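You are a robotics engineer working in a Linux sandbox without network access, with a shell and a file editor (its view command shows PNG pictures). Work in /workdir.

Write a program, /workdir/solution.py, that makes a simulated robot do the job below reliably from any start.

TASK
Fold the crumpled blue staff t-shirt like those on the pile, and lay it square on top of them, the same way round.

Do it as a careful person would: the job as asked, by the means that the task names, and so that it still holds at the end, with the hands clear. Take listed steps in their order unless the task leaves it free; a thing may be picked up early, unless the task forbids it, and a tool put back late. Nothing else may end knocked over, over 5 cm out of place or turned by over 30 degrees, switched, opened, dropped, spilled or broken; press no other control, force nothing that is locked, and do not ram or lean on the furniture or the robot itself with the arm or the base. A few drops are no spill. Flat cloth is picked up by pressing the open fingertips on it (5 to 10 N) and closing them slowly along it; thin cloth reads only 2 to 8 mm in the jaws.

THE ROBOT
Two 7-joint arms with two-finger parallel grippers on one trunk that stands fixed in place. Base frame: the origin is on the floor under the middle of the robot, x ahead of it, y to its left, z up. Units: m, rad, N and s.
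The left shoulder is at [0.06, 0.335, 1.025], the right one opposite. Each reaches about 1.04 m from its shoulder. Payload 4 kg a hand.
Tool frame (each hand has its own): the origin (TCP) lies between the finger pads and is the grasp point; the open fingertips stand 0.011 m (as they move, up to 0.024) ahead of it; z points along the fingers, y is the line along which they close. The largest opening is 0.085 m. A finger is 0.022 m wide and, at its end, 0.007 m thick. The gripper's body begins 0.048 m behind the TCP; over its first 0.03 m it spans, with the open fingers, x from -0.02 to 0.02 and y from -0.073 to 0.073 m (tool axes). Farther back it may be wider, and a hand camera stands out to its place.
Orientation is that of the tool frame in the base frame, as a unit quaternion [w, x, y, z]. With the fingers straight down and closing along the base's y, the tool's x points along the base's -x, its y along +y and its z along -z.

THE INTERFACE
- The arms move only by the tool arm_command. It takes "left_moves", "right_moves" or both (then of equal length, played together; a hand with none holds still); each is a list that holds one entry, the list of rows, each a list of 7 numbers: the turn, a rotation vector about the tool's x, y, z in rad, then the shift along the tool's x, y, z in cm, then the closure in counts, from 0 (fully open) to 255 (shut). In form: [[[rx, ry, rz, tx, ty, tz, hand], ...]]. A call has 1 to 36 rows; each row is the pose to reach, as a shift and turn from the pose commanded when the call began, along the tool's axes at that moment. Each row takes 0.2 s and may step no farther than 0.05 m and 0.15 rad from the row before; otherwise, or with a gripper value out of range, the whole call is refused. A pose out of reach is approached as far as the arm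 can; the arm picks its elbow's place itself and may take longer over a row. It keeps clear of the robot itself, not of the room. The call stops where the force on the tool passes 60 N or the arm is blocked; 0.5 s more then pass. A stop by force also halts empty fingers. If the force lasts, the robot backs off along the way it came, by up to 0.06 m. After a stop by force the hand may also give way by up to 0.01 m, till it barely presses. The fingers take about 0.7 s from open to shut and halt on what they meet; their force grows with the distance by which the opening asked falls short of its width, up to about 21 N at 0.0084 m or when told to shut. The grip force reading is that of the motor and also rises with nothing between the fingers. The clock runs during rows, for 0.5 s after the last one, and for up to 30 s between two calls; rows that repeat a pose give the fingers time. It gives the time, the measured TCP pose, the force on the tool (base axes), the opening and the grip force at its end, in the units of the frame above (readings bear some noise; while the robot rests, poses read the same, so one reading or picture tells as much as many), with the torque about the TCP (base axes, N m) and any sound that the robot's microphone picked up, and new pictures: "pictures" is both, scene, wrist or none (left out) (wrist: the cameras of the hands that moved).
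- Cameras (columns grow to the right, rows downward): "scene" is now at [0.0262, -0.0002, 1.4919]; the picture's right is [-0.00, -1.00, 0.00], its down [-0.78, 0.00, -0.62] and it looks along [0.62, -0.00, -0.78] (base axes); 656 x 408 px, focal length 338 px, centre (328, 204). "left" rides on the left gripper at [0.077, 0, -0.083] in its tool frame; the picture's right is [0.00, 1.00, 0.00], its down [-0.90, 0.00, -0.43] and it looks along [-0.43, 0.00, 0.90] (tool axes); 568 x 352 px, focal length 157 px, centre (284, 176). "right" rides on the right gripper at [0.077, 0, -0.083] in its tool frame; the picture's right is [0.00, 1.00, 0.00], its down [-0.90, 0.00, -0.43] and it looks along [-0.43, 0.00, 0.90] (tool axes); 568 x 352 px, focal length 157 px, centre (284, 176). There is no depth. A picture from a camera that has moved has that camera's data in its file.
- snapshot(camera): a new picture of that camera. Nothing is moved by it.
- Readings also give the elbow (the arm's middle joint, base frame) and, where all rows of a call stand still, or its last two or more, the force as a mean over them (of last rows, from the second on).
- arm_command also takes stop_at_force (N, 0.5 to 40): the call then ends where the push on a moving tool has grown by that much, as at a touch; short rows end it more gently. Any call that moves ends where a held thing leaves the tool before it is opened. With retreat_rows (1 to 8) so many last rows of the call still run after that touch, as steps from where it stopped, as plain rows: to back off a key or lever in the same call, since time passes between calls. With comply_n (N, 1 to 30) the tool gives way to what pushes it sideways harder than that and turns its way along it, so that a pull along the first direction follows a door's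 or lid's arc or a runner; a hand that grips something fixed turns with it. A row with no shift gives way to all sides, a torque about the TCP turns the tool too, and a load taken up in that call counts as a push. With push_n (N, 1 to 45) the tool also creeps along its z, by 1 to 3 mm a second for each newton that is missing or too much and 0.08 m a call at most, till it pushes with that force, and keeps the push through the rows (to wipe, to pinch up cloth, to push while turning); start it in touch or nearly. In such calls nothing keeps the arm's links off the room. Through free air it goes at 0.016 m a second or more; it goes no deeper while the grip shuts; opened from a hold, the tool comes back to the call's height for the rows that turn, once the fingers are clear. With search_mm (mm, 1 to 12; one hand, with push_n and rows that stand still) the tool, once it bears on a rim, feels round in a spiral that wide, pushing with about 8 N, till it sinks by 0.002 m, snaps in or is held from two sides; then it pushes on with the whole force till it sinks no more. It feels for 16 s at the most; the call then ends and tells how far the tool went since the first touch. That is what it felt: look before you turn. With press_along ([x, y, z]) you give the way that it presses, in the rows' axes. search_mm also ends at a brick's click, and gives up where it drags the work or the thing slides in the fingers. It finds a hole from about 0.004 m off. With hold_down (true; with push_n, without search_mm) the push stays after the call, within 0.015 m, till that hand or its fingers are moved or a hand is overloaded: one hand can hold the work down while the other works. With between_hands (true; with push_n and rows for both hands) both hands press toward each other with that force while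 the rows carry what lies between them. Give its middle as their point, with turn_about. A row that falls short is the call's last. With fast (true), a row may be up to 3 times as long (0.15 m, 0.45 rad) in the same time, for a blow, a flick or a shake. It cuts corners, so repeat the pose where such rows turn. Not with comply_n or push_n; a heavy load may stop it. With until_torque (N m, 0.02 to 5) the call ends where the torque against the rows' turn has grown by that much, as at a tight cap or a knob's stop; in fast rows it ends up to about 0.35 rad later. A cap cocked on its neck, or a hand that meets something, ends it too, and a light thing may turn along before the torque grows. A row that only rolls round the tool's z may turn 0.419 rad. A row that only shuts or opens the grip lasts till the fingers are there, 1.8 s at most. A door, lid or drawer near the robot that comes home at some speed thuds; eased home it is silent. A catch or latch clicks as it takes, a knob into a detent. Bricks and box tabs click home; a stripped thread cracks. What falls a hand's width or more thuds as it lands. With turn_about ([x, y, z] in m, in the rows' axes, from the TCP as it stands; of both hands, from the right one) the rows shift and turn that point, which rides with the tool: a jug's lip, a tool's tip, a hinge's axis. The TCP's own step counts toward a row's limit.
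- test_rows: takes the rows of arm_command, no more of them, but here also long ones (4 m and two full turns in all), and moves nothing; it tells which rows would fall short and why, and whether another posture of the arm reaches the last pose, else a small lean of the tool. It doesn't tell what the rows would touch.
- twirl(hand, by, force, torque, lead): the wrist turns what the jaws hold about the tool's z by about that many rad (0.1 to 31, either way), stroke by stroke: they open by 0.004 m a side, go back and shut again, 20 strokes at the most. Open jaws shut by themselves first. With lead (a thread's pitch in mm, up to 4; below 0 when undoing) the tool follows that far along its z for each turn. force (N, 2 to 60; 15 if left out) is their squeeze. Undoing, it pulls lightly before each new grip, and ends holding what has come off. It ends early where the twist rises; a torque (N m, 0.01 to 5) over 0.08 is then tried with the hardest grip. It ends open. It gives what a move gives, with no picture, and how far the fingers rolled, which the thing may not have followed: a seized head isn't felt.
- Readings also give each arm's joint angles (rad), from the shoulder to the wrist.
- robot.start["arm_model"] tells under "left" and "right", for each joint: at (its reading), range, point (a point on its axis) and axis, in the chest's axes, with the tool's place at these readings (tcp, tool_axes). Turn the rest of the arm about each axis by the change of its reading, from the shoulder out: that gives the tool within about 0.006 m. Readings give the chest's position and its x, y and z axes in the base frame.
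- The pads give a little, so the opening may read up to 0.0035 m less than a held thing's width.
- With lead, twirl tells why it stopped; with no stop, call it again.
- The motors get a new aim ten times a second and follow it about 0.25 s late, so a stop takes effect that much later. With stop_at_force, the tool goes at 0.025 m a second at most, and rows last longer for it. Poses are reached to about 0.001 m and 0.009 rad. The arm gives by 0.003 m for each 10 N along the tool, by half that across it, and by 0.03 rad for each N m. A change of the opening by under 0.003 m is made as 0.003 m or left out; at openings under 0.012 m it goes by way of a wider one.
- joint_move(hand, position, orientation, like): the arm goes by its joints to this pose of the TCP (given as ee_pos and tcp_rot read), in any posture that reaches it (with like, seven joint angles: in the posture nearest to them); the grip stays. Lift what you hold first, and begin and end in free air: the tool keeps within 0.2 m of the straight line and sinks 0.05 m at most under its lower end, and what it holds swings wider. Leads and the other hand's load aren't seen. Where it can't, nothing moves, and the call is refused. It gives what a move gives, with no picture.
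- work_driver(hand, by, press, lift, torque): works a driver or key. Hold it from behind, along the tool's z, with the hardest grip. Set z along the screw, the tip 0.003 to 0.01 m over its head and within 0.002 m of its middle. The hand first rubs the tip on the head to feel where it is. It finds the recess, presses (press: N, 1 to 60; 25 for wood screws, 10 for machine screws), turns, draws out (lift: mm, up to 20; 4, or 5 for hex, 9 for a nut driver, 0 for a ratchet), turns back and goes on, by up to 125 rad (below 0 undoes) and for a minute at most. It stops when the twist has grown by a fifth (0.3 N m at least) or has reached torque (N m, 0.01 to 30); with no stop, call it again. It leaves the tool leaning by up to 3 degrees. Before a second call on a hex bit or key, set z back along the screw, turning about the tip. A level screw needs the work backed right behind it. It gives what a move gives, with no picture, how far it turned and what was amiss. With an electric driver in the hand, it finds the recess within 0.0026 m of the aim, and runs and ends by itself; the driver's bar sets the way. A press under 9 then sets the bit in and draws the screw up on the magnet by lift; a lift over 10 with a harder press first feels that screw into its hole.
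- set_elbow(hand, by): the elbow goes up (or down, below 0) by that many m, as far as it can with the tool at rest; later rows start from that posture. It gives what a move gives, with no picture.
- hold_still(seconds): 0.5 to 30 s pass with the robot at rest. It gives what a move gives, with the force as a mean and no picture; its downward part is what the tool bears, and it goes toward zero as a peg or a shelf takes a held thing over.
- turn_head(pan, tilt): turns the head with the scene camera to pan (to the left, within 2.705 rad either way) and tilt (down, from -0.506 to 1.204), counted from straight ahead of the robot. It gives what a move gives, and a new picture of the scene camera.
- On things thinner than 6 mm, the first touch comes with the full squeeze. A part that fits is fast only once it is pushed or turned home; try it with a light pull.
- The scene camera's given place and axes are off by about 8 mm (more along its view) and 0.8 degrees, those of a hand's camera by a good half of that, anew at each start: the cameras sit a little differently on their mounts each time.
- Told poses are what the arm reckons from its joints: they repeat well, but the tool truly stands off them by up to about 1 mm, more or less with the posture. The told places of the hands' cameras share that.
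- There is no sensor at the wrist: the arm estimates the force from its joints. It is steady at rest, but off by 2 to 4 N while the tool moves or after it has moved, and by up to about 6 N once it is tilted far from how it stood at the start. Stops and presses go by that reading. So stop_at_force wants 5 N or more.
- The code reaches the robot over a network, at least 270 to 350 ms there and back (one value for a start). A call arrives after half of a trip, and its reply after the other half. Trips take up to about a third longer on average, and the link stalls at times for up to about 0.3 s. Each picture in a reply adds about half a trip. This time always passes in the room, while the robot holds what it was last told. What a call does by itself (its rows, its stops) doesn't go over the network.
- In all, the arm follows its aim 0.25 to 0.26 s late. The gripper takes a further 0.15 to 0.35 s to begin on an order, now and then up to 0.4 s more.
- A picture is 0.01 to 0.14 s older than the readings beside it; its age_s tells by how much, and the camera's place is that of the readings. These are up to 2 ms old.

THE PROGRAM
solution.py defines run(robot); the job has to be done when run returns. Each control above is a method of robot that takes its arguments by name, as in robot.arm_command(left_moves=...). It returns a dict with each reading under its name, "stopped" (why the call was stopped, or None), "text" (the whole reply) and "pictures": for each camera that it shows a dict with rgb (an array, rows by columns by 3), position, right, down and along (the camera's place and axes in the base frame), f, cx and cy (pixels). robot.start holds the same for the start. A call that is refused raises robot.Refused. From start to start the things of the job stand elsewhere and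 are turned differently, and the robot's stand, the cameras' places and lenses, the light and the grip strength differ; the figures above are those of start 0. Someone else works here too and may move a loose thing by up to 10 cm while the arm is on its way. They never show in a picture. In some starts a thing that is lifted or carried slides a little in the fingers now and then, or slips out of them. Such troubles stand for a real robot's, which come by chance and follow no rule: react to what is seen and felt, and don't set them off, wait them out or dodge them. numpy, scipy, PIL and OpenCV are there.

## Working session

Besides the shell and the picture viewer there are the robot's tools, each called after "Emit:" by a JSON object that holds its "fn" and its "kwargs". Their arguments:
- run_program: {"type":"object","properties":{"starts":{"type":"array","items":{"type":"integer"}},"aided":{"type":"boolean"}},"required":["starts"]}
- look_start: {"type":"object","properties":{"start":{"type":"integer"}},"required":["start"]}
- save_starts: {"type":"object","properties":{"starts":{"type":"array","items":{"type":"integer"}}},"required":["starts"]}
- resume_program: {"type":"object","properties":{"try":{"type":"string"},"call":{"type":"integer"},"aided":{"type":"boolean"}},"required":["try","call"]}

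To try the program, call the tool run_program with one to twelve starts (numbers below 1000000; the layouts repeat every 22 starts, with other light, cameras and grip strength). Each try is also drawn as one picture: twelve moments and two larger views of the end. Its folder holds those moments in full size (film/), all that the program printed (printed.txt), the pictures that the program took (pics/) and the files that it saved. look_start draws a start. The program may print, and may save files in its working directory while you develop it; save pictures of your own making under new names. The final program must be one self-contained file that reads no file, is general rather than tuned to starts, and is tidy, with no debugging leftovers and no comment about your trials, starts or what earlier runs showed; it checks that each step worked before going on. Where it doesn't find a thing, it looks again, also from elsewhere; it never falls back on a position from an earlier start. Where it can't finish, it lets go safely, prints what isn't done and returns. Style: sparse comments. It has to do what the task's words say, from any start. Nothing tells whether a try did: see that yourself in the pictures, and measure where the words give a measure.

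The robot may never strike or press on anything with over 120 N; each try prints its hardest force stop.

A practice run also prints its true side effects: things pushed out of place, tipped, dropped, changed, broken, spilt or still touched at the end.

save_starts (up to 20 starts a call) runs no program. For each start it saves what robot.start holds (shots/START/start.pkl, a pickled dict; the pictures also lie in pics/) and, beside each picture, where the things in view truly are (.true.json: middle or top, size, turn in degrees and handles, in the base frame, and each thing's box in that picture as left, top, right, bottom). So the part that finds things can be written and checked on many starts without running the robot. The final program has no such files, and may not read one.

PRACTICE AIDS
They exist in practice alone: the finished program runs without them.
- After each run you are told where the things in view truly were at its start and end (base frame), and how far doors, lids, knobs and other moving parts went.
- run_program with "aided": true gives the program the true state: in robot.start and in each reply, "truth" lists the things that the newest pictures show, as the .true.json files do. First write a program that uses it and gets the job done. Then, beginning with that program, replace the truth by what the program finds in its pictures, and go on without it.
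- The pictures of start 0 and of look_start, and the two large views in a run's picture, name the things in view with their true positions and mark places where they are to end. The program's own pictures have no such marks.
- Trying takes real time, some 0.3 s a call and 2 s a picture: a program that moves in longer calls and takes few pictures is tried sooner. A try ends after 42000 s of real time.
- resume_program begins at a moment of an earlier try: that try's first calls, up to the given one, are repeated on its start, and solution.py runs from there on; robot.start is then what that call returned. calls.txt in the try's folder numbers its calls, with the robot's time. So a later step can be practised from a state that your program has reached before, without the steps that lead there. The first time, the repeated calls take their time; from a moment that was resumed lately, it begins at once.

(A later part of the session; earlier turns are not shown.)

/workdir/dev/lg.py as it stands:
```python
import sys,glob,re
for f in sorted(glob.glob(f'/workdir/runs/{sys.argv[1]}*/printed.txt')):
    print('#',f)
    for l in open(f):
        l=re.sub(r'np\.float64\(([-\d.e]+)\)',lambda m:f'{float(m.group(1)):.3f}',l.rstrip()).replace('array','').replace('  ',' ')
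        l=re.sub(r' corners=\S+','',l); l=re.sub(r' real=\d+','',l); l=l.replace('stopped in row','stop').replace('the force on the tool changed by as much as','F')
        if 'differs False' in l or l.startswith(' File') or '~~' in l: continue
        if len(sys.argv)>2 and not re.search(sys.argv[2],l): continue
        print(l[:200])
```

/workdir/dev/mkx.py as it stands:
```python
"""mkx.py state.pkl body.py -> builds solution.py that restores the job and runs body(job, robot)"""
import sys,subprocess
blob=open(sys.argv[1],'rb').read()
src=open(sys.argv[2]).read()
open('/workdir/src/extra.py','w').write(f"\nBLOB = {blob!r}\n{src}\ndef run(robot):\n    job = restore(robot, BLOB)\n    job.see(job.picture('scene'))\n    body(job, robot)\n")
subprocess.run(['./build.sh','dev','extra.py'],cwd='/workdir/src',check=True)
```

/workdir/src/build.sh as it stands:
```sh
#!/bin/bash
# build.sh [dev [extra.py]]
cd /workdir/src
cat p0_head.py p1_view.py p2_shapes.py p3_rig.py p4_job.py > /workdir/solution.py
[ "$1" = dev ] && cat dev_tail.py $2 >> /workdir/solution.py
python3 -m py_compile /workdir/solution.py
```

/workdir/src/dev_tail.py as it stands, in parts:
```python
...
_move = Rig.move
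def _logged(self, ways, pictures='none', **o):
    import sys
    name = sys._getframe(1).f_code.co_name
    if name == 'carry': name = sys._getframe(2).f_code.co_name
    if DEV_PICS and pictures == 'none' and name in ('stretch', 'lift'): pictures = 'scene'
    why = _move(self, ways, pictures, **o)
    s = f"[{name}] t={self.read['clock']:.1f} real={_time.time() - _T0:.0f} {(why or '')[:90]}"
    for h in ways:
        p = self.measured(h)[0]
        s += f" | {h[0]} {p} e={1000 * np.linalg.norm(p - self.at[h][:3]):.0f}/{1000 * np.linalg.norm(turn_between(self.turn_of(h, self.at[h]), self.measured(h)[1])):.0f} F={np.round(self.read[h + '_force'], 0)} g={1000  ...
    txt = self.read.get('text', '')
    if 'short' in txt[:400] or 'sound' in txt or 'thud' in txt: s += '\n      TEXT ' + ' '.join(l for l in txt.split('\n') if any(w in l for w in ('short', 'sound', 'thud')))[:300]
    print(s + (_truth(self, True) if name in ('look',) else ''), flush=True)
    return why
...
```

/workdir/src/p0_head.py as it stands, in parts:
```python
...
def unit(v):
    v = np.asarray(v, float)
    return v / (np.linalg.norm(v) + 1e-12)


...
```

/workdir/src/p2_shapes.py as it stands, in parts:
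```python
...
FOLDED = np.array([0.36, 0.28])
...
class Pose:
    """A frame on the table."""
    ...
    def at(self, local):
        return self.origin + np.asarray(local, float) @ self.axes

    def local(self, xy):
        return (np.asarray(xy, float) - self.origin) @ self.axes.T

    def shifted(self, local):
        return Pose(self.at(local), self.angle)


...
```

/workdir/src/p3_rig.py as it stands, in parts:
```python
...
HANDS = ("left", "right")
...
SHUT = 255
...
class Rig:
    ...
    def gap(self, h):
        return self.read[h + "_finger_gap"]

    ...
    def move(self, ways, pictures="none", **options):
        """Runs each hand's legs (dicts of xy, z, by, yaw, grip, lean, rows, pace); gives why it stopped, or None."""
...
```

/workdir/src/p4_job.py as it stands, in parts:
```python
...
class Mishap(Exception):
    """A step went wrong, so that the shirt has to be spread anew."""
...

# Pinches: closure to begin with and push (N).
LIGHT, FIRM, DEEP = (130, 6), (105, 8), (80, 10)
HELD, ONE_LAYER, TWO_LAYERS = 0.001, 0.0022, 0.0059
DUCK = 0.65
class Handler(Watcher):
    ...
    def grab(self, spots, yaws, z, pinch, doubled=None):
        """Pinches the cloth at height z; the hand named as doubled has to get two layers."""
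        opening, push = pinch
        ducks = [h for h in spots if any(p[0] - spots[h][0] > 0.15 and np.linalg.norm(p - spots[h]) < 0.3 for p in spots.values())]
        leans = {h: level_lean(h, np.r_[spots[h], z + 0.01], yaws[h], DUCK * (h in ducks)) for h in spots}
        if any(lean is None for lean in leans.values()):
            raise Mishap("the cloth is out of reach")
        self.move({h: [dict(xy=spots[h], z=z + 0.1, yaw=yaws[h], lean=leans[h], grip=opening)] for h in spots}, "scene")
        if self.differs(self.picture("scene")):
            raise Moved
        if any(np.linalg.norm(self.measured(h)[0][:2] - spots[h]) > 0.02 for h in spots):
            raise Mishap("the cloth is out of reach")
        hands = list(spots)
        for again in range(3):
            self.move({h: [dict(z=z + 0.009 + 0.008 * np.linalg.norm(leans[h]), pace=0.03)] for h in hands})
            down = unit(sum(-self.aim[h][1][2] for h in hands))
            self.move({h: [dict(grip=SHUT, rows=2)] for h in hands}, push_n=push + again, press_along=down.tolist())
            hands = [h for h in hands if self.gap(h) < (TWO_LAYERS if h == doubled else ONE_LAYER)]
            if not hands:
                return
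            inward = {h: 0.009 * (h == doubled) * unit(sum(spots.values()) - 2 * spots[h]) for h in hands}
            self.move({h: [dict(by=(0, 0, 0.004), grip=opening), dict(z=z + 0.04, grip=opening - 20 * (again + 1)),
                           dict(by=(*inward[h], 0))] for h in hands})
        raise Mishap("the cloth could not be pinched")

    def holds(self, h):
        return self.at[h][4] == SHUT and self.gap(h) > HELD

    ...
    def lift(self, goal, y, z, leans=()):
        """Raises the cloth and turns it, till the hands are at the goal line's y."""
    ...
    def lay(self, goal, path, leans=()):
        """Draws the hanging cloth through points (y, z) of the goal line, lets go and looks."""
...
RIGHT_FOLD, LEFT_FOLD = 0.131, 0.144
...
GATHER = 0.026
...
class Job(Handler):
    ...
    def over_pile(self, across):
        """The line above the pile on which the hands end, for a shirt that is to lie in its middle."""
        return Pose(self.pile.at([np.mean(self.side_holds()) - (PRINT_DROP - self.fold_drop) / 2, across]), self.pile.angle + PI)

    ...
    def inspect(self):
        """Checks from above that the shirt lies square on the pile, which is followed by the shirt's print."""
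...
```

Emit:
{"fn": "resume_program", "kwargs": {"try": "024_start6", "call": 57}}

```text
start 6: the program ran to its end; ended at 330 s after 32 calls; force stops 0; side effects: staff pile was pushed out of place; staff tee is still touched; picture: runs/033_start6/film.png
truly, at the start (base frame, m): blue staff t-shirt middle [0.671, 0.152, 0.761], its own corners (two of the hem, then the upper outer ends) [[0.572, 0.064, 0.742], [0.571, 0.031, 0.742], [0.567, 0.271, 0.742], [0.667, 0.381, 0.747]], the middle of its top edge [0.787, 0.298, 0.745], 27% lying open
truly, at the end (base frame, m): blue staff t-shirt middle [0.673, -0.156, 0.782], its own corners (two of the hem, then the upper outer ends) [[0.775, 0.0, 0.742], [0.779, -0.218, 0.79], [0.717, -0.176, 0.78], [0.722, 0.092, 0.75]], the middle of its top edge [0.86, -0.14, 0.781], 36% lying open; folded blue t-shirt middle [0.701, -0.195, 0.769], turned -85.0 degrees; folded blue t-shirt middle [0.705, -0.197, 0.749], turned -88.0 degrees
0 80 8 10 0 [28.8, 36.7] 237.4 63
1 80 2 5 -0.008 [4.0, 4.3] 248.5 299
2 45 2 10 0 [4.3, 6.8] 261.5 616
3 80 8 10 0.008 [7.2, 7.6] 276.8 885
4 80 2 5 0 [3.6, 6.8] 288.3 1145
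5 45 2 10 -0.008 [7.6, 7.2] 300.6 1491
6 80 8 10 -0.008 [8.5, 7.2] 314.7 1859
7 80 2 10 0.008 [4.3, 6.8] 326.7 2162
```

```bash
cat > /workdir/dev/x1.py <<'E'
DX, ROWS, PUSH = 0.0, 8, 10
def body(job, robot):
    z = job.pile_top
    xy = {h: job.at[h][:2].copy() for h in HANDS}
    xy['left'] += (0.03, 0)
    _move(job, {h: [dict(xy=xy[h] + (DX, 0), z=z + 0.03, grip=80), dict(z=z + 0.007 + 0.008 * np.linalg.norm(job.at[h][5:]), pace=0.03)] for h in HANDS})
    down = unit(sum(-job.aim[h][1][2] for h in HANDS))
    for _ in range(3):
        why = _move(job, {h: [dict(grip=SHUT, rows=ROWS)] for h in HANDS}, push_n=PUSH, press_along=down.tolist())
        print(why, [round(1000 * job.gap(h), 1) for h in HANDS], job.read['clock'], round(_time.time() - _T0), flush=True)
        if max(map(job.gap, HANDS)) < 0.012: break
        print(job.text[:900])
E
cd /workdir; python3 dev/mkx.py runs/024_start6/state_222.9.pkl dev/x1.py
```

```text
(no output)
```

Emit:
{"fn": "resume_program", "kwargs": {"try": "024_start6", "call": 57}}

```text
start 6: the program ran to its end; ended at 245 s after 2 calls; force stops 0; side effects: staff pile was pushed out of place; staff tee is still touched; picture: runs/034_start6/film.png
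truly, at the start (base frame, m): blue staff t-shirt middle [0.671, 0.152, 0.761], its own corners (two of the hem, then the upper outer ends) [[0.572, 0.064, 0.742], [0.571, 0.031, 0.742], [0.567, 0.271, 0.742], [0.667, 0.381, 0.747]], the middle of its top edge [0.787, 0.298, 0.745], 27% lying open
truly, at the end (base frame, m): blue staff t-shirt middle [0.673, -0.176, 0.783], its own corners (two of the hem, then the upper outer ends) [[0.774, -0.003, 0.742], [0.778, -0.226, 0.79], [0.716, -0.176, 0.78], [0.719, 0.093, 0.75]], the middle of its top edge [0.853, -0.187, 0.781], 38% lying open; folded blue t-shirt middle [0.7, -0.195, 0.769], turned -85.0 degrees; folded blue t-shirt middle [0.705, -0.197, 0.749], turned -88.0 degrees
None [7.2, 7.2] 244.8 232
```

```bash
cat > /workdir/dev/x1.py <<'E'
DX, ROWS, PUSH = 0.009, 8, 10
def rest(job):
    z = job.pile_top
    mark = Pose((0.664, -0.222), np.radians(4))
    across = min(LEFT_FOLD, FOLDED[1] / 2 - 0.027 - job.pile.local(mark.origin)[1])
    goal = job.over_pile(across - GATHER).shifted([-DX, 0])
    job.lift(goal, 0.215, z + 0.245, {"left": (DUCK, -0.4)})
    job.lay(goal, [(0.215, z + 0.23), (0.165, z + 0.16), (0.05, z + 0.06), (0, z + 0.026)], {"left": (DUCK, 0)})
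    job.under = None
    try: job.inspect()
    except Mishap as e: print(e)
def body(job, robot):
    z = job.pile_top
    xy = {h: job.at[h][:2].copy() for h in HANDS}
    _move(job, {h: [dict(xy=xy[h] + (DX, 0), z=z + 0.03, grip=80), dict(z=z + 0.007 + 0.008 * np.linalg.norm(job.at[h][5:]), pace=0.03)] for h in HANDS})
    down = unit(sum(-job.aim[h][1][2] for h in HANDS))
    for _ in range(3):
        why = _move(job, {h: [dict(grip=SHUT, rows=ROWS)] for h in HANDS}, push_n=PUSH, press_along=down.tolist())
        print(why, [round(1000 * job.gap(h), 1) for h in HANDS], job.read['clock'], round(_time.time() - _T0), flush=True)
        if max(map(job.gap, HANDS)) < 0.012: break
        print(job.text[:900])
    rest(job)
E
cd /workdir; python3 dev/mkx.py runs/024_start6/state_222.9.pkl dev/x1.py
```

```text
(no output)
```

Emit:
{"fn": "resume_program", "kwargs": {"try": "024_start6", "call": 57}}

```text
start 6: the program ran to its end; ended at 272 s after 10 calls; force stops 0; side effects: staff pile was pushed out of place; picture: runs/035_start6/film.png
truly, at the start (base frame, m): blue staff t-shirt middle [0.671, 0.152, 0.761], its own corners (two of the hem, then the upper outer ends) [[0.572, 0.064, 0.742], [0.571, 0.031, 0.742], [0.567, 0.271, 0.742], [0.667, 0.381, 0.747]], the middle of its top edge [0.787, 0.298, 0.745], 27% lying open
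truly, at the end (base frame, m): blue staff t-shirt middle [0.673, -0.203, 0.793], its own corners (two of the hem, then the upper outer ends) [[0.772, -0.153, 0.788], [0.772, -0.226, 0.791], [0.709, -0.17, 0.789], [0.745, -0.201, 0.789]], the middle of its top edge [0.867, -0.184, 0.781], 30% lying open; folded blue t-shirt middle [0.7, -0.195, 0.769], turned -85.0 degrees; folded blue t-shirt middle [0.705, -0.197, 0.749], turned -88.0 degrees
None [8.5, 7.2] 245.2 207
[lift] t=248.9 real=263  | l [ 0.547 -0.293  1.017] e=9/3 F=[ 4.  0. -2.] g=3.2 | r [ 0.788 -0.274  1.017] e=8/8 F=[-2.  0. -1.] g=6.5
[lay] t=251.3 real=297  | l [ 0.534 -0.131  0.84 ] e=1/7 F=[ 1. -0. -1.] g=3.2 | r [ 0.773 -0.109  0.84 ] e=1/3 F=[-1. -1.  1.] g=6.5
[lay] t=253.5 real=336  | l [ 0.53  -0.081  0.806] e=1/6 F=[ 1. -0.  0.] g=3.2 | r [ 0.768 -0.061  0.805] e=1/4 F=[-1. -0. -0.] g=6.5
[look] t=260.5 real=373  | l [0.48  0.62  1.052] e=2/7 F=[ 1. -0. -1.] g=41.9 | r [ 0.422 -0.679  1.051] e=3/2 F=[-0.  1.  0.] g=41.2
[mark] t=264.9 real=376  | r [ 0.59  -0.191  1.083] e=3/6 F=[-1.  0.  0.] g=85.1
  == mark (array([ 0.663, -0.192]), np.float64(6.6)) 
[check_smooth] t=266.8 real=378  | r [ 0.642 -0.11   1.084] e=1/6 F=[-2.  0. -0.] g=85.1
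[check_smooth] t=269.4 real=380  | r [ 0.707 -0.204  1.084] e=2/6 F=[-2. -1.  1.] g=85.1
[check_smooth] t=271.3 real=381  | r [ 0.587 -0.245  1.085] e=1/7 F=[-0.  0. -0.] g=85.1
  == check_smooth 0.04200000000000004 
  == inspect None ((array([0.034, 0.003]), np.float64(-1.3)), (array([ 0.696, -0.185]), np.float64(5.3)))
```

```bash
cd /workdir/src; F=2.0 python3 t_rel.py 035_start6
```

```text
035_start6 091_right 4 14 24 30 40 44 0.4
```

View /workdir/pics/t.png

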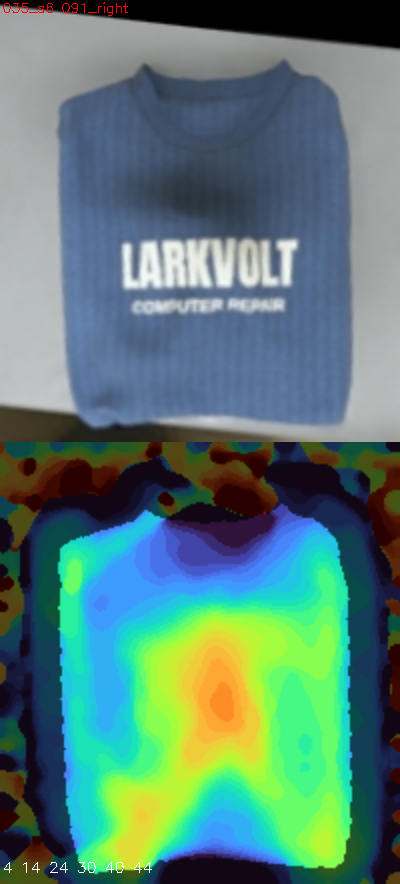

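```bash
cd /workdir; sed -n 56,66p runs/033_start6/calls.txt; cd src; python3 - <<'E'
s=open('p4_job.py').read()
def rep(a,b,n=1):
    global s
    assert s.count(a)==n,(a,s.count(a))
    s=s.replace(a,b)
rep('''# Pinches: closure to begin with and push (N).
LIGHT, FIRM, DEEP = (130, 6), (105, 8), (80, 10)
HELD, ONE_LAYER, TWO_LAYERS = 0.001, 0.0022, 0.0059''','''# Pinches: closure to begin with, push (N) and rows to close in. Only slow fingers take a second layer along.
LIGHT, FIRM, DEEP = (130, 6, 2), (105, 8, 2), (80, 10, 8)
HELD, ONE_LAYER, TWO_LAYERS, STILL_OPEN = 0.001, 0.0022, 0.0059, 0.014''')
rep("opening, push = pinch","opening, push, rows = pinch")
a=s.index("        hands = list(spots)\n        for again in range(3):"); b=s.index('        raise Mishap("the cloth could not be pinched")')
s=s[:a]+'''        hands = list(spots)
        for again in range(4 if doubled else 3):
            self.move({h: [dict(z=z + 0.007 + 0.008 * np.linalg.norm(leans[h]), pace=0.03)] for h in hands})
            self.press(hands, SHUT, push + again, rows)
            if max(map(self.gap, hands)) > STILL_OPEN:
                self.press(hands, SHUT, push)
            hands = [h for h in hands if self.gap(h) < (TWO_LAYERS if h == doubled else ONE_LAYER)]
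            if not hands:
                return
            if doubled in hands:
                self.press([doubled], opening, 6)
            inward = {h: 0.007 * (h == doubled) * unit(sum(spots.values()) - 2 * spots[h]) for h in hands}
            self.move({h: [dict(by=(0, 0, 0.004), grip=opening), dict(z=z + 0.04, grip=opening - 20 * (again + 1) * (h != doubled)),
                           dict(by=(*inward[h], 0))] for h in hands})
'''+s[b:]
rep('''    def holds(self, h):''','''    def press(self, hands, closure, push, rows=2):
        """Slides the fingertips along the cloth: closing gathers a pleat, and opening spreads it again."""
        down = unit(sum(-self.aim[h][1][2] for h in hands))
        self.move({h: [dict(grip=closure, rows=rows)] for h in hands}, push_n=push, press_along=down.tolist())

    def holds(self, h):''')
open('p4_job.py','w').write(s)
d=open('dev_tail.py').read()
d=d.replace("if name == 'carry': name","if name in ('carry', 'press'): name")
open('dev_tail.py','w').write(d)
E
./build.sh dev; python3 t_mock.py 0 all 2>&1 | tail -15
```

```text
56 227.1 s arm_command
57 232.6 s arm_command
58 234.9 s arm_command
59 237.4 s arm_command
60 239.0 s arm_command
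61 240.2 s arm_command
62 241.8 s arm_command
63 248.5 s arm_command
64 250.9 s arm_command
65 252.1 s arm_command
66 254.2 s arm_command
[grab] t=443.7 real=9  | r [ 0.589 -0.286  0.792] e=0/0 F=[0. 0. 0.] g=4.0
[recover] t=445.2 real=9  | l [0.48 0.62 1.05] e=0/0 F=[0. 0. 0.] g=65.0
[drag_out] t=455.0 real=9  | r [0.652 0.124 0.796] e=0/0 F=[0. 0. 0.] g=4.0
[drag_out] t=456.9 real=9  | r [0.652 0.094 0.916] e=0/0 F=[0. 0. 0.] g=65.0
[look] t=461.6 real=9  | l [0.48 0.62 1.05] e=0/0 F=[0. 0. 0.] g=65.0 | r [ 0.42 -0.68  1.05] e=0/0 F=[0. 0. 0.] g=65.0
      corners=[[0.678,-0.258,0.749],[0.667,0.298,0.783],[0.495,0.183,0.751],[0.607,-0.284,0.754]] top_z=0.801 own_corners=[[0.542,-0.045,0.742],[0.545,-0.078,0.742],[0.507,0.159,0.742],[0.59,0.282,0.747]] lies_open=0.27 neck=[0.721,0.218,0.745]
MISHAP the shirt would not come off the pile
[drag_out] t=470.0 real=9  | l [0.653 0.403 0.796] e=0/0 F=[0. 0. 0.] g=65.0
[drag_out] t=471.9 real=9  | l [0.652 0.433 0.916] e=0/0 F=[0. 0. 0.] g=65.0
[look] t=474.4 real=9  | l [0.48 0.62 1.05] e=0/0 F=[0. 0. 0.] g=65.0 | r [ 0.42 -0.68  1.05] e=0/0 F=[0. 0. 0.] g=65.0
      corners=[[0.678,-0.258,0.749],[0.667,0.298,0.783],[0.495,0.183,0.751],[0.607,-0.284,0.754]] top_z=0.801 own_corners=[[0.542,-0.045,0.742],[0.545,-0.078,0.742],[0.507,0.159,0.742],[0.59,0.282,0.747]] lies_open=0.27 neck=[0.721,0.218,0.745]
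[drag_out] t=484.6 real=9  | r [0.652 0.124 0.796] e=0/0 F=[0. 0. 0.] g=65.0
[drag_out] t=486.5 real=9  | r [0.652 0.094 0.916] e=0/0 F=[0. 0. 0.] g=65.0
[look] t=491.2 real=9  | l [0.48 0.62 1.05] e=0/0 F=[0. 0. 0.] g=65.0 | r [ 0.42 -0.68  1.05] e=0/0 F=[0. 0. 0.] g=65.0
      corners=[[0.678,-0.258,0.749],[0.667,0.298,0.783],[0.495,0.183,0.751],[0.607,-0.284,0.754]] top_z=0.801 own_corners=[[0.542,-0.045,0.742],[0.545,-0.078,0.742],[0.507,0.159,0.742],[0.59,0.282,0.747]] lies_open=0.27 neck=[0.721,0.218,0.745]
```

```bash
cd /workdir; cp solution.py dev/sol_036.py
```

```text
(no output)
```

Emit:
{"fn": "run_program", "kwargs": {"starts": [1,3,7,9], "aided": true}}

```text
start 1: the program ran to its end; ended at 331 s after 84 calls; force stops 0; side effects: none; picture: runs/036_start1/film.png
truly, at the start (base frame, m): blue staff t-shirt middle [0.655, 0.03, 0.761], its own corners (two of the hem, then the upper outer ends) [[0.58, -0.079, 0.742], [0.587, -0.112, 0.742], [0.525, 0.12, 0.742], [0.595, 0.251, 0.747]], the middle of its top edge [0.732, 0.2, 0.745], 27% lying open
truly, at the end (base frame, m): blue staff t-shirt middle [0.695, -0.513, 0.791], its own corners (two of the hem, then the upper outer ends) [[0.819, -0.456, 0.781], [0.816, -0.528, 0.786], [0.746, -0.461, 0.78], [0.768, -0.535, 0.798]], the middle of its top edge [0.883, -0.509, 0.781], 30% lying open; folded blue t-shirt middle [0.715, -0.5, 0.769], turned -87.0 degrees; folded blue t-shirt middle [0.72, -0.502, 0.749], turned -89.0 degrees
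=[-1. -1.  0.] g=41.5 | r [ 0.421 -0.68   1.052] e=2/4 F=[ 0.  1. -0.] g=41.5
      corners=[[0.869,-0.321,0.784],[0.858,-0.043,0.793],[0.531,-0.052,0.802],[0.525,-0.332,0.799]] top_z=0.819 own_corners=[[0.813,-0.143,0.781],[0.807,-0.215,0.786],[0.741,-0.144,0.78],[0.759,-0.219,0.798]] lies_open=0.3 neck=[0.875,-0.198,0.781]
[mark] t=291.9 real=2312  | r [ 0.601 -0.182  1.085] e=1/3 F=[ 2. -0.  1.] g=85.2
  == mark (array([ 0.666, -0.191]), np.float64(-0.7)) 
[check_smooth] t=293.7 real=2313  | r [ 0.651 -0.108  1.084] e=2/3 F=[-0. -0.  0.] g=85.2
[check_smooth] t=296.2 real=2315  | r [ 0.716 -0.202  1.084] e=2/6 F=[1. 0. 1.] g=85.2
[check_smooth] t=298.3 real=2317  | r [ 0.596 -0.242  1.084] e=1/3 F=[2. 0. 2.] g=85.2
  == check_smooth 0.038000000000000034 
  == inspect None ((array([0.039, 0.01 ]), np.float64(0.7)), (array([ 0.706, -0.181]), np.float64(0.0)))
[slide_pile] t=303.1 real=2320  | r [0.703 0.006 0.858] e=3/7 F=[1. 1. 1.] g=85.2
  == differs False 
[slide_pile] t=304.9 real=2321  | r [0.704 0.008 0.766] e=1/3 F=[0. 1. 1.] g=85.2
[slide_pile] t=306.4 real=2322  | r [0.704 0.009 0.745] e=5/5 F=[-1. -0.  8.] g=85.2
[slide_pile] t=311.1 real=2380  | r [ 0.704 -0.355  0.738] e=4/10 F=[1. 6. 6.] g=85.7
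[look] t=315.7 real=2391  | l [0.479 0.621 1.049] e=1/5 F=[ 1. -1.  0.] g=41.5 | r [ 0.421 -0.682  1.048] e=3/9 F=[1. 0. 1.] g=85.2
      corners=[[0.882,-0.631,0.783],[0.859,-0.354,0.793],[0.532,-0.378,0.802],[0.539,-0.659,0.799]] top_z=0.819 own_corners=[[0.819,-0.456,0.781],[0.816,-0.528,0.786],[0.746,-0.461,0.78],[0.768,-0.535,0.798]] lies_open=0.3 neck=[0.883,-0.509,0.781]
[mark] t=320.3 real=2394  | r [ 0.603 -0.505  1.084] e=2/3 F=[0. 0. 2.] g=85.2
  == mark (array([ 0.675, -0.51 ]), np.float64(2.0)) 
  == inspect None ((array([0.039, 0.01 ]), np.float64(0.7)), (array([ 0.713, -0.499]), np.float64(2.7)))
[look] t=322.7 real=2396  | l [0.479 0.62  1.049] e=1/3 F=[ 0. -1. -0.] g=41.5 | r [ 0.418 -0.681  1.049] e=2/2 F=[ 2.  0. -0.] g=85.2
      corners=[[0.882,-0.631,0.783],[0.859,-0.354,0.793],[0.532,-0.378,0.802],[0.539,-0.659,0.799]] top_z=0.819 own_corners=[[0.819,-0.456,0.781],[0.816,-0.528,0.786],[0.746,-0.461,0.78],[0.768,-0.535,0.798]] lies_open=0.3 neck=[0.883,-0.509,0.781]
[closeups] t=327.5 real=2399  | r [ 0.421 -0.68   1.051] e=2/6 F=[ 0. -0. -0.] g=85.2 | l [ 0.715 -0.098  0.949] e=2/9 F=[-2. -1. -0.] g=82.8
[closeups] t=330.3 real=2402  | l [ 0.714 -0.1    0.801] e=1/3 F=[-1.  1.  2.] g=82.8
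Done: the shirt lies folded on the pile.

start 3: the program ran to its end; ended at 363 s after 93 calls; force stops 0; side effects: none; picture: runs/036_start3/film.png
truly, at the start (base frame, m): blue staff t-shirt middle [0.641, 0.042, 0.761], its own corners (two of the hem, then the upper outer ends) [[0.547, -0.051, 0.742], [0.547, -0.084, 0.742], [0.531, 0.155, 0.742], [0.624, 0.27, 0.747]], the middle of its top edge [0.749, 0.195, 0.745], 27% lying open
truly, at the end (base frame, m): blue staff t-shirt middle [0.69, -0.502, 0.792], its own corners (two of the hem, then the upper outer ends) [[0.833, -0.434, 0.781], [0.804, -0.505, 0.787], [0.737, -0.454, 0.78], [0.746, -0.538, 0.79]], the middle of its top edge [0.878, -0.491, 0.781], 30% lying open; folded blue t-shirt middle [0.711, -0.5, 0.769], turned -87.0 degrees; folded blue t-shirt middle [0.715, -0.502, 0.749], turned -89.0 degrees
 g=42.2 | r [ 0.421 -0.678  1.053] e=4/3 F=[ 0.  1. -0.] g=42.2
      corners=[[0.865,-0.309,0.799],[0.857,-0.045,0.792],[0.531,-0.049,0.797],[0.518,-0.322,0.799]] top_z=0.825 own_corners=[[0.83,-0.13,0.781],[0.798,-0.201,0.787],[0.733,-0.147,0.78],[0.739,-0.232,0.79]] lies_open=0.3 neck=[0.873,-0.189,0.781]
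[mark] t=325.2 real=2777  | r [ 0.603 -0.187  1.083] e=3/4 F=[ 1.  1. -1.] g=84.7
  == mark (array([ 0.662, -0.185]), np.float64(0.8)) 
[check_smooth] t=327.6 real=2778  | r [ 0.654 -0.107  1.086] e=2/3 F=[-1. -2. -2.] g=84.7
[check_smooth] t=329.5 real=2780  | r [ 0.719 -0.203  1.086] e=1/4 F=[-0. -2. -2.] g=85.1
[check_smooth] t=331.5 real=2781  | r [ 0.598 -0.242  1.086] e=2/3 F=[ 0. -1. -2.] g=84.7
  == check_smooth 0.03200000000000003 
  == inspect None ((array([ 0.045, -0.   ]), np.float64(-0.9)), (array([ 0.707, -0.184]), np.float64(-0.1)))
[slide_pile] t=335.4 real=2784  | r [0.707 0.005 0.859] e=1/7 F=[ 1. -1. -2.] g=84.7
  == differs False 
[slide_pile] t=337.2 real=2785  | r [0.706 0.005 0.766] e=0/8 F=[ 0. -1. -1.] g=85.1
[slide_pile] t=338.6 real=2786  | r [0.707 0.005 0.746] e=6/4 F=[-1. -1.  7.] g=85.5
[slide_pile] t=343.2 real=2837  | r [ 0.707 -0.355  0.739] e=4/5 F=[2. 6. 2.] g=85.1
[look] t=347.8 real=2856  | l [0.481 0.621 1.049] e=2/3 F=[ 0. -0.  0.] g=42.2 | r [ 0.419 -0.682  1.048] e=3/5 F=[ 0.  0. -0.] g=84.7
      corners=[[0.875,-0.611,0.799],[0.858,-0.348,0.792],[0.533,-0.363,0.798],[0.529,-0.637,0.798]] top_z=0.824 own_corners=[[0.833,-0.434,0.781],[0.804,-0.505,0.787],[0.737,-0.454,0.78],[0.746,-0.538,0.79]] lies_open=0.3 neck=[0.878,-0.491,0.781]
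[mark] t=352.4 real=2859  | r [ 0.605 -0.506  1.085] e=1/9 F=[-0. -0. -0.] g=84.7
  == mark (array([ 0.668, -0.494]), np.float64(2.9)) 
  == inspect None ((array([ 0.045, -0.   ]), np.float64(-0.9)), (array([ 0.713, -0.492]), np.float64(2.0)))
[look] t=355.0 real=2861  | l [0.481 0.621 1.049] e=2/3 F=[0. 0. 1.] g=42.2 | r [ 0.418 -0.682  1.05 ] e=3/6 F=[-0.  0. -0.] g=84.7
      corners=[[0.875,-0.611,0.799],[0.858,-0.348,0.792],[0.533,-0.363,0.798],[0.529,-0.637,0.798]] top_z=0.824 own_corners=[[0.833,-0.434,0.781],[0.804,-0.505,0.787],[0.737,-0.454,0.78],[0.746,-0.538,0.79]] lies_open=0.3 neck=[0.878,-0.491,0.781]
[closeups] t=360.2 real=2864  | r [ 0.421 -0.678  1.051] e=2/5 F=[ 0. -1. -1.] g=84.7 | l [ 0.713 -0.091  0.947] e=3/4 F=[-1. -0.  2.] g=85.1
[closeups] t=362.3 real=2865  | l [ 0.713 -0.092  0.799] e=1/3 F=[-1.  0.  1.] g=85.1
Done: the shirt lies folded on the pile.

start 7: the program ran to its end; ended at 383 s after 103 calls; force stops 0; side effects: none; picture: runs/036_start7/film.png
truly, at the start (base frame, m): blue staff t-shirt middle [0.664, 0.043, 0.761], its own corners (two of the hem, then the upper outer ends) [[0.579, -0.058, 0.742], [0.582, -0.091, 0.742], [0.544, 0.146, 0.742], [0.627, 0.269, 0.747]], the middle of its top edge [0.758, 0.205, 0.745], 27% lying open; folded blue t-shirt middle [0.71, -0.504, 0.769], turned -89.0 degrees; folded blue t-shirt middle [0.716, -0.512, 0.749], turned -91.0 degrees
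truly, at the end (base frame, m): blue staff t-shirt middle [0.691, -0.505, 0.793], its own corners (two of the hem, then the upper outer ends) [[0.83, -0.432, 0.781], [0.812, -0.511, 0.79], [0.729, -0.465, 0.78], [0.752, -0.53, 0.799]], the middle of its top edge [0.881, -0.5, 0.782], 30% lying open; folded blue t-shirt middle [0.716, -0.498, 0.769], turned -87.0 degrees; folded blue t-shirt middle [0.721, -0.501, 0.749], turned -89.0 degrees
F=[ 0. -2. -0.] g=41.8 | r [ 0.423 -0.682  1.049] e=3/6 F=[ 1.  2. -2.] g=42.1
      corners=[[0.86,-0.316,0.789],[0.849,-0.041,0.798],[0.523,-0.064,0.801],[0.523,-0.323,0.815]] top_z=0.823 own_corners=[[0.823,-0.128,0.781],[0.802,-0.206,0.79],[0.72,-0.157,0.78],[0.74,-0.223,0.799]] lies_open=0.3 neck=[0.871,-0.198,0.782]
[mark] t=344.5 real=2621  | r [ 0.597 -0.185  1.087] e=3/4 F=[ 1.  0. -2.] g=85.3
  == mark (array([ 0.659, -0.187]), np.float64(1.3)) 
[check_smooth] t=346.1 real=2623  | r [ 0.649 -0.108  1.085] e=1/2 F=[-1. -1. -1.] g=85.3
[check_smooth] t=348.1 real=2624  | r [ 0.714 -0.204  1.084] e=1/4 F=[-1.  2. -2.] g=85.3
[check_smooth] t=350.0 real=2625  | r [ 0.594 -0.243  1.085] e=1/6 F=[ 0.  0. -1.] g=85.3
  == check_smooth 0.03600000000000003 
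  == inspect None ((array([0.044, 0.002]), np.float64(-0.9)), (array([ 0.703, -0.184]), np.float64(0.4)))
[slide_pile] t=353.9 real=2628  | r [0.7   0.007 0.86 ] e=2/7 F=[ 1.  1. -0.] g=85.3
  == differs False 
[slide_pile] t=356.6 real=2630  | r [0.701 0.008 0.767] e=2/8 F=[-1. -0. -1.] g=85.3
[slide_pile] t=358.1 real=2631  | r [0.701 0.005 0.746] e=6/9 F=[-1. -0.  8.] g=85.7
[slide_pile] t=362.7 real=2684  | r [ 0.705 -0.353  0.738] e=6/13 F=[0. 6. 5.] g=86.8
[look] t=367.3 real=2702  | l [0.479 0.62  1.051] e=1/4 F=[ 0. -1.  0.] g=41.8 | r [ 0.42  -0.683  1.048] e=4/10 F=[-0.  0. -2.] g=85.3
      corners=[[0.876,-0.618,0.789],[0.854,-0.344,0.794],[0.527,-0.38,0.801],[0.54,-0.64,0.814]] top_z=0.823 own_corners=[[0.83,-0.432,0.781],[0.812,-0.511,0.79],[0.729,-0.465,0.78],[0.752,-0.53,0.799]] lies_open=0.3 neck=[0.881,-0.5,0.782]
[mark] t=371.9 real=2705  | r [ 0.603 -0.505  1.084] e=2/7 F=[-1. -0. -1.] g=85.3
  == mark (array([ 0.671, -0.496]), np.float64(4.0)) 
  == inspect None ((array([0.044, 0.002]), np.float64(-0.9)), (array([ 0.714, -0.491]), np.float64(3.1)))
[look] t=375.1 real=2708  | l [0.479 0.62  1.051] e=1/4 F=[-0.  0.  0.] g=41.8 | r [ 0.421 -0.679  1.05 ] e=1/8 F=[ 0. -1. -1.] g=85.3
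      corners=[[0.876,-0.618,0.789],[0.854,-0.344,0.794],[0.527,-0.38,0.801],[0.54,-0.64,0.814]] top_z=0.823 own_corners=[[0.83,-0.432,0.781],[0.812,-0.511,0.79],[0.729,-0.465,0.78],[0.752,-0.53,0.799]] lies_open=0.3 neck=[0.881,-0.5,0.782]
[closeups] t=380.3 real=2711  | r [ 0.419 -0.679  1.05 ] e=1/8 F=[ 0. -0. -2.] g=85.3 | l [ 0.714 -0.091  0.95 ] e=1/4 F=[ 1. -1. -2.] g=83.2
[closeups] t=382.3 real=2712  | l [ 0.714 -0.091  0.802] e=2/6 F=[ 3. -1. -3.] g=83.2
Done: the shirt lies folded on the pile.

start 9: the program ran to its end; ended at 560 s after 137 calls; force stops 0; side effects: none; picture: runs/036_start9/film.png
truly, at the start (base frame, m): blue staff t-shirt middle [0.654, 0.034, 0.761], its own corners (two of the hem, then the upper outer ends) [[0.558, -0.057, 0.742], [0.558, -0.091, 0.742], [0.546, 0.149, 0.742], [0.641, 0.262, 0.747]], the middle of its top edge [0.765, 0.185, 0.745], 27% lying open
truly, at the end (base frame, m): blue staff t-shirt middle [0.693, -0.499, 0.79], its own corners (two of the hem, then the upper outer ends) [[0.839, -0.421, 0.781], [0.833, -0.519, 0.784], [0.721, -0.45, 0.784], [0.742, -0.531, 0.794]], the middle of its top edge [0.877, -0.506, 0.781], 30% lying open; folded blue t-shirt middle [0.713, -0.502, 0.769], turned -88.0 degrees; folded blue t-shirt middle [0.717, -0.506, 0.749], turned -90.0 degrees
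.  0. -1.] g=42.3 | r [ 0.421 -0.682  1.046] e=5/3 F=[ 0. -1. -0.] g=41.6
      corners=[[0.869,-0.327,0.793],[0.855,-0.046,0.794],[0.538,-0.056,0.807],[0.531,-0.324,0.806]] top_z=0.816 own_corners=[[0.841,-0.115,0.781],[0.833,-0.213,0.784],[0.723,-0.141,0.784],[0.742,-0.222,0.794]] lies_open=0.29 neck=[0.878,-0.2,0.781]
[mark] t=521.2 real=4198  | r [ 0.605 -0.181  1.087] e=3/4 F=[ 1. -1. -1.] g=85.1
  == mark (array([ 0.667, -0.186]), np.float64(0.4)) 
[check_smooth] t=523.6 real=4200  | r [ 0.657 -0.108  1.086] e=1/5 F=[ 1. -1. -1.] g=85.1
[check_smooth] t=526.2 real=4201  | r [ 0.722 -0.201  1.085] e=1/2 F=[ 1. -1. -1.] g=85.1
[check_smooth] t=528.3 real=4203  | r [ 0.602 -0.241  1.085] e=1/4 F=[ 1. -0.  0.] g=85.1
  == check_smooth 0.02400000000000002 
  == inspect None ((array([0.044, 0.003]), np.float64(-1.0)), (array([ 0.711, -0.183]), np.float64(-0.6)))
[slide_pile] t=532.2 real=4205  | r [0.712 0.009 0.862] e=3/4 F=[ 1. -1. -0.] g=85.1
  == differs False 
[slide_pile] t=534.1 real=4206  | r [0.711 0.007 0.764] e=1/8 F=[ 0. -1.  0.] g=85.1
[slide_pile] t=535.5 real=4207  | r [0.711 0.007 0.746] e=6/15 F=[-1. -3. 10.] g=85.8
[slide_pile] t=540.2 real=4251  | r [ 0.705 -0.356  0.738] e=4/8 F=[2. 3. 3.] g=86.1
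[look] t=544.8 real=4268  | l [0.48 0.62 1.05] e=0/6 F=[-1.  0. -0.] g=42.3 | r [ 0.415 -0.68   1.047] e=5/10 F=[ 1. -0. -1.] g=85.1
      corners=[[0.871,-0.633,0.793],[0.851,-0.351,0.793],[0.534,-0.368,0.807],[0.533,-0.637,0.806]] top_z=0.816 own_corners=[[0.839,-0.421,0.781],[0.833,-0.519,0.784],[0.721,-0.45,0.784],[0.742,-0.531,0.794]] lies_open=0.3 neck=[0.877,-0.506,0.781]
[mark] t=549.4 real=4270  | r [ 0.605 -0.507  1.085] e=2/16 F=[ 0. -0. -2.] g=85.1
  == mark (array([ 0.667, -0.496]), np.float64(1.4)) 
  == inspect None ((array([0.044, 0.003]), np.float64(-1.0)), (array([ 0.71 , -0.492]), np.float64(0.3)))
[look] t=551.9 real=4272  | l [0.48 0.62 1.05] e=1/6 F=[-0.  0. -0.] g=42.3 | r [ 0.42 -0.68  1.05] e=1/2 F=[1. 1. 0.] g=85.1
      corners=[[0.871,-0.633,0.793],[0.851,-0.351,0.793],[0.534,-0.368,0.807],[0.533,-0.637,0.806]] top_z=0.816 own_corners=[[0.839,-0.421,0.781],[0.833,-0.519,0.784],[0.721,-0.45,0.784],[0.742,-0.531,0.794]] lies_open=0.3 neck=[0.877,-0.506,0.781]
[closeups] t=557.2 real=4275  | r [ 0.42 -0.68  1.05] e=1/2 F=[0. 0. 0.] g=85.1 | l [ 0.708 -0.092  0.95 ] e=2/6 F=[ 0. -1. -3.] g=85.1
[closeups] t=560.0 real=4276  | l [ 0.708 -0.094  0.8  ] e=3/10 F=[ 3. -1. -6.] g=85.1
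Done: the shirt lies folded on the pile.
```

```bash
cd /workdir/src; F=1.0 python3 t_rel.py 036_start1 036_start3 036_start7 036_start9; cd ..; for s in 1 3 7 9; do echo == $s; python3 dev/lg.py 036_start$s "Attempt|SAID|TEXT|check_smooth [0-9]|measure_fold|spread|left the|slipp|stopped" | cut -c1-200; done
```

```text
036_start1 048_left 8 10 10 10 12 14 0.3
036_start1 060_left 8 10 16 20 28 32 0.4
036_start1 071_right 8 14 18 22 28 30 0.4
036_start1 082_right 6 20 24 28 36 38 0.4
036_start3 059_left 10 10 10 10 14 18 0.3
036_start3 070_left 10 12 16 20 28 30 0.3
036_start3 081_right 6 10 14 20 24 28 0.4
036_start3 092_right 6 16 22 26 30 32 0.3
036_start7 064_left 6 6 8 8 10 12 0.3
036_start7 076_left 6 8 12 16 24 30 0.3
036_start7 088_right 0 6 12 18 22 24 0.3
036_start7 100_right 0 10 20 26 34 36 0.3
036_start9 101_left 8 8 10 10 10 12 0.3
036_start9 112_left 8 10 14 18 24 30 0.3
036_start9 123_right 2 8 12 16 20 20 0.3
036_start9 134_right 6 12 16 20 24 24 0.3
== 1
# /workdir/runs/036_start1/printed.txt
 == spread (([0.742, 0.418]), 92.300)
 == measure_fold (([0.661, 0.145]), 90.900) 0.14100000000000001
 == check_smooth 0.014000000000000012
 == measure_fold (([0.653, 0.226]), 2.800) 0.14300000000000002
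 == check_smooth 0.016000000000000014
 == check_smooth 0.028000000000000025
 == check_smooth 0.038000000000000034
== 3
# /workdir/runs/036_start3/printed.txt
[stretch] t=50.3 stop 16 (right hand): the held thing left the tool; the commanded pose is now th | l [0.392 0.319 1.42 ] e=0/5 F=[-0. 1. -1.] g=4.8 | r [ 0.392 -0.173 1.422] e=0/7 F=[ 2. -0. -3.] g=0
 == spread (([0.743, 0.414]), 89.400)
 == measure_fold (([0.689, 0.141]), 90.000) 0.135
 == check_smooth 0.01200000000000001
 == measure_fold (([0.655, 0.217]), 5.900) 0.137
 == check_smooth 0.018000000000000016
 == check_smooth 0.026000000000000023
 == check_smooth 0.03200000000000003
== 7
# /workdir/runs/036_start7/printed.txt
 == spread (([0.75 , 0.424]), 92.700)
 == measure_fold (([0.675, 0.141]), 90.800) 0.137
 == check_smooth 0.01200000000000001
[grab] t=239.3 stop 6 (left hand): the held thing left the tool; the commanded pose is now the | r [0.547 0.035 0.755] e=0/13 F=[-1. -1. 1.] g=14.8 | l [0.544 0.272 0.753] e=0/5 F=[-0. 0. 1.] g=21.6
 == measure_fold (([0.661, 0.223]), 2.800) 0.138
 == check_smooth 0.01200000000000001
[grab] t=281.7 stop 6 (left hand): the held thing left the tool; the commanded pose is now the | l [0.564 0.088 0.757] e=0/17 F=[ 0. -2. 0.] g=17.3 | r [0.802 0.099 0.758] e=0/15 F=[1. 1. 2.] g=14.8
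 == check_smooth 0.02400000000000002
[grab] t=322.5 stop 4 (left hand): the held thing left the tool; the commanded pose is now the | l [ 0.552 -0.082 0.796] e=0/17 F=[1. 1. 0.] g=36.7 | r [ 0.79 -0.083 0.794] e=0/12 F=[-0. -1. 2.] g=20.
 == check_smooth 0.03600000000000003
== 9
# /workdir/runs/036_start9/printed.txt
 == spread (([0.763, 0.423]), 87.500)
 == measure_fold (([0.679, 0.14 ]), 90.400) 0.129
 == check_smooth 0.01200000000000001
 == measure_fold (([0.64 , 0.223]), 1.600) 0.132
 == check_smooth 0.016000000000000014
 == check_smooth 0.020000000000000018
 == check_smooth 0.02400000000000002
```

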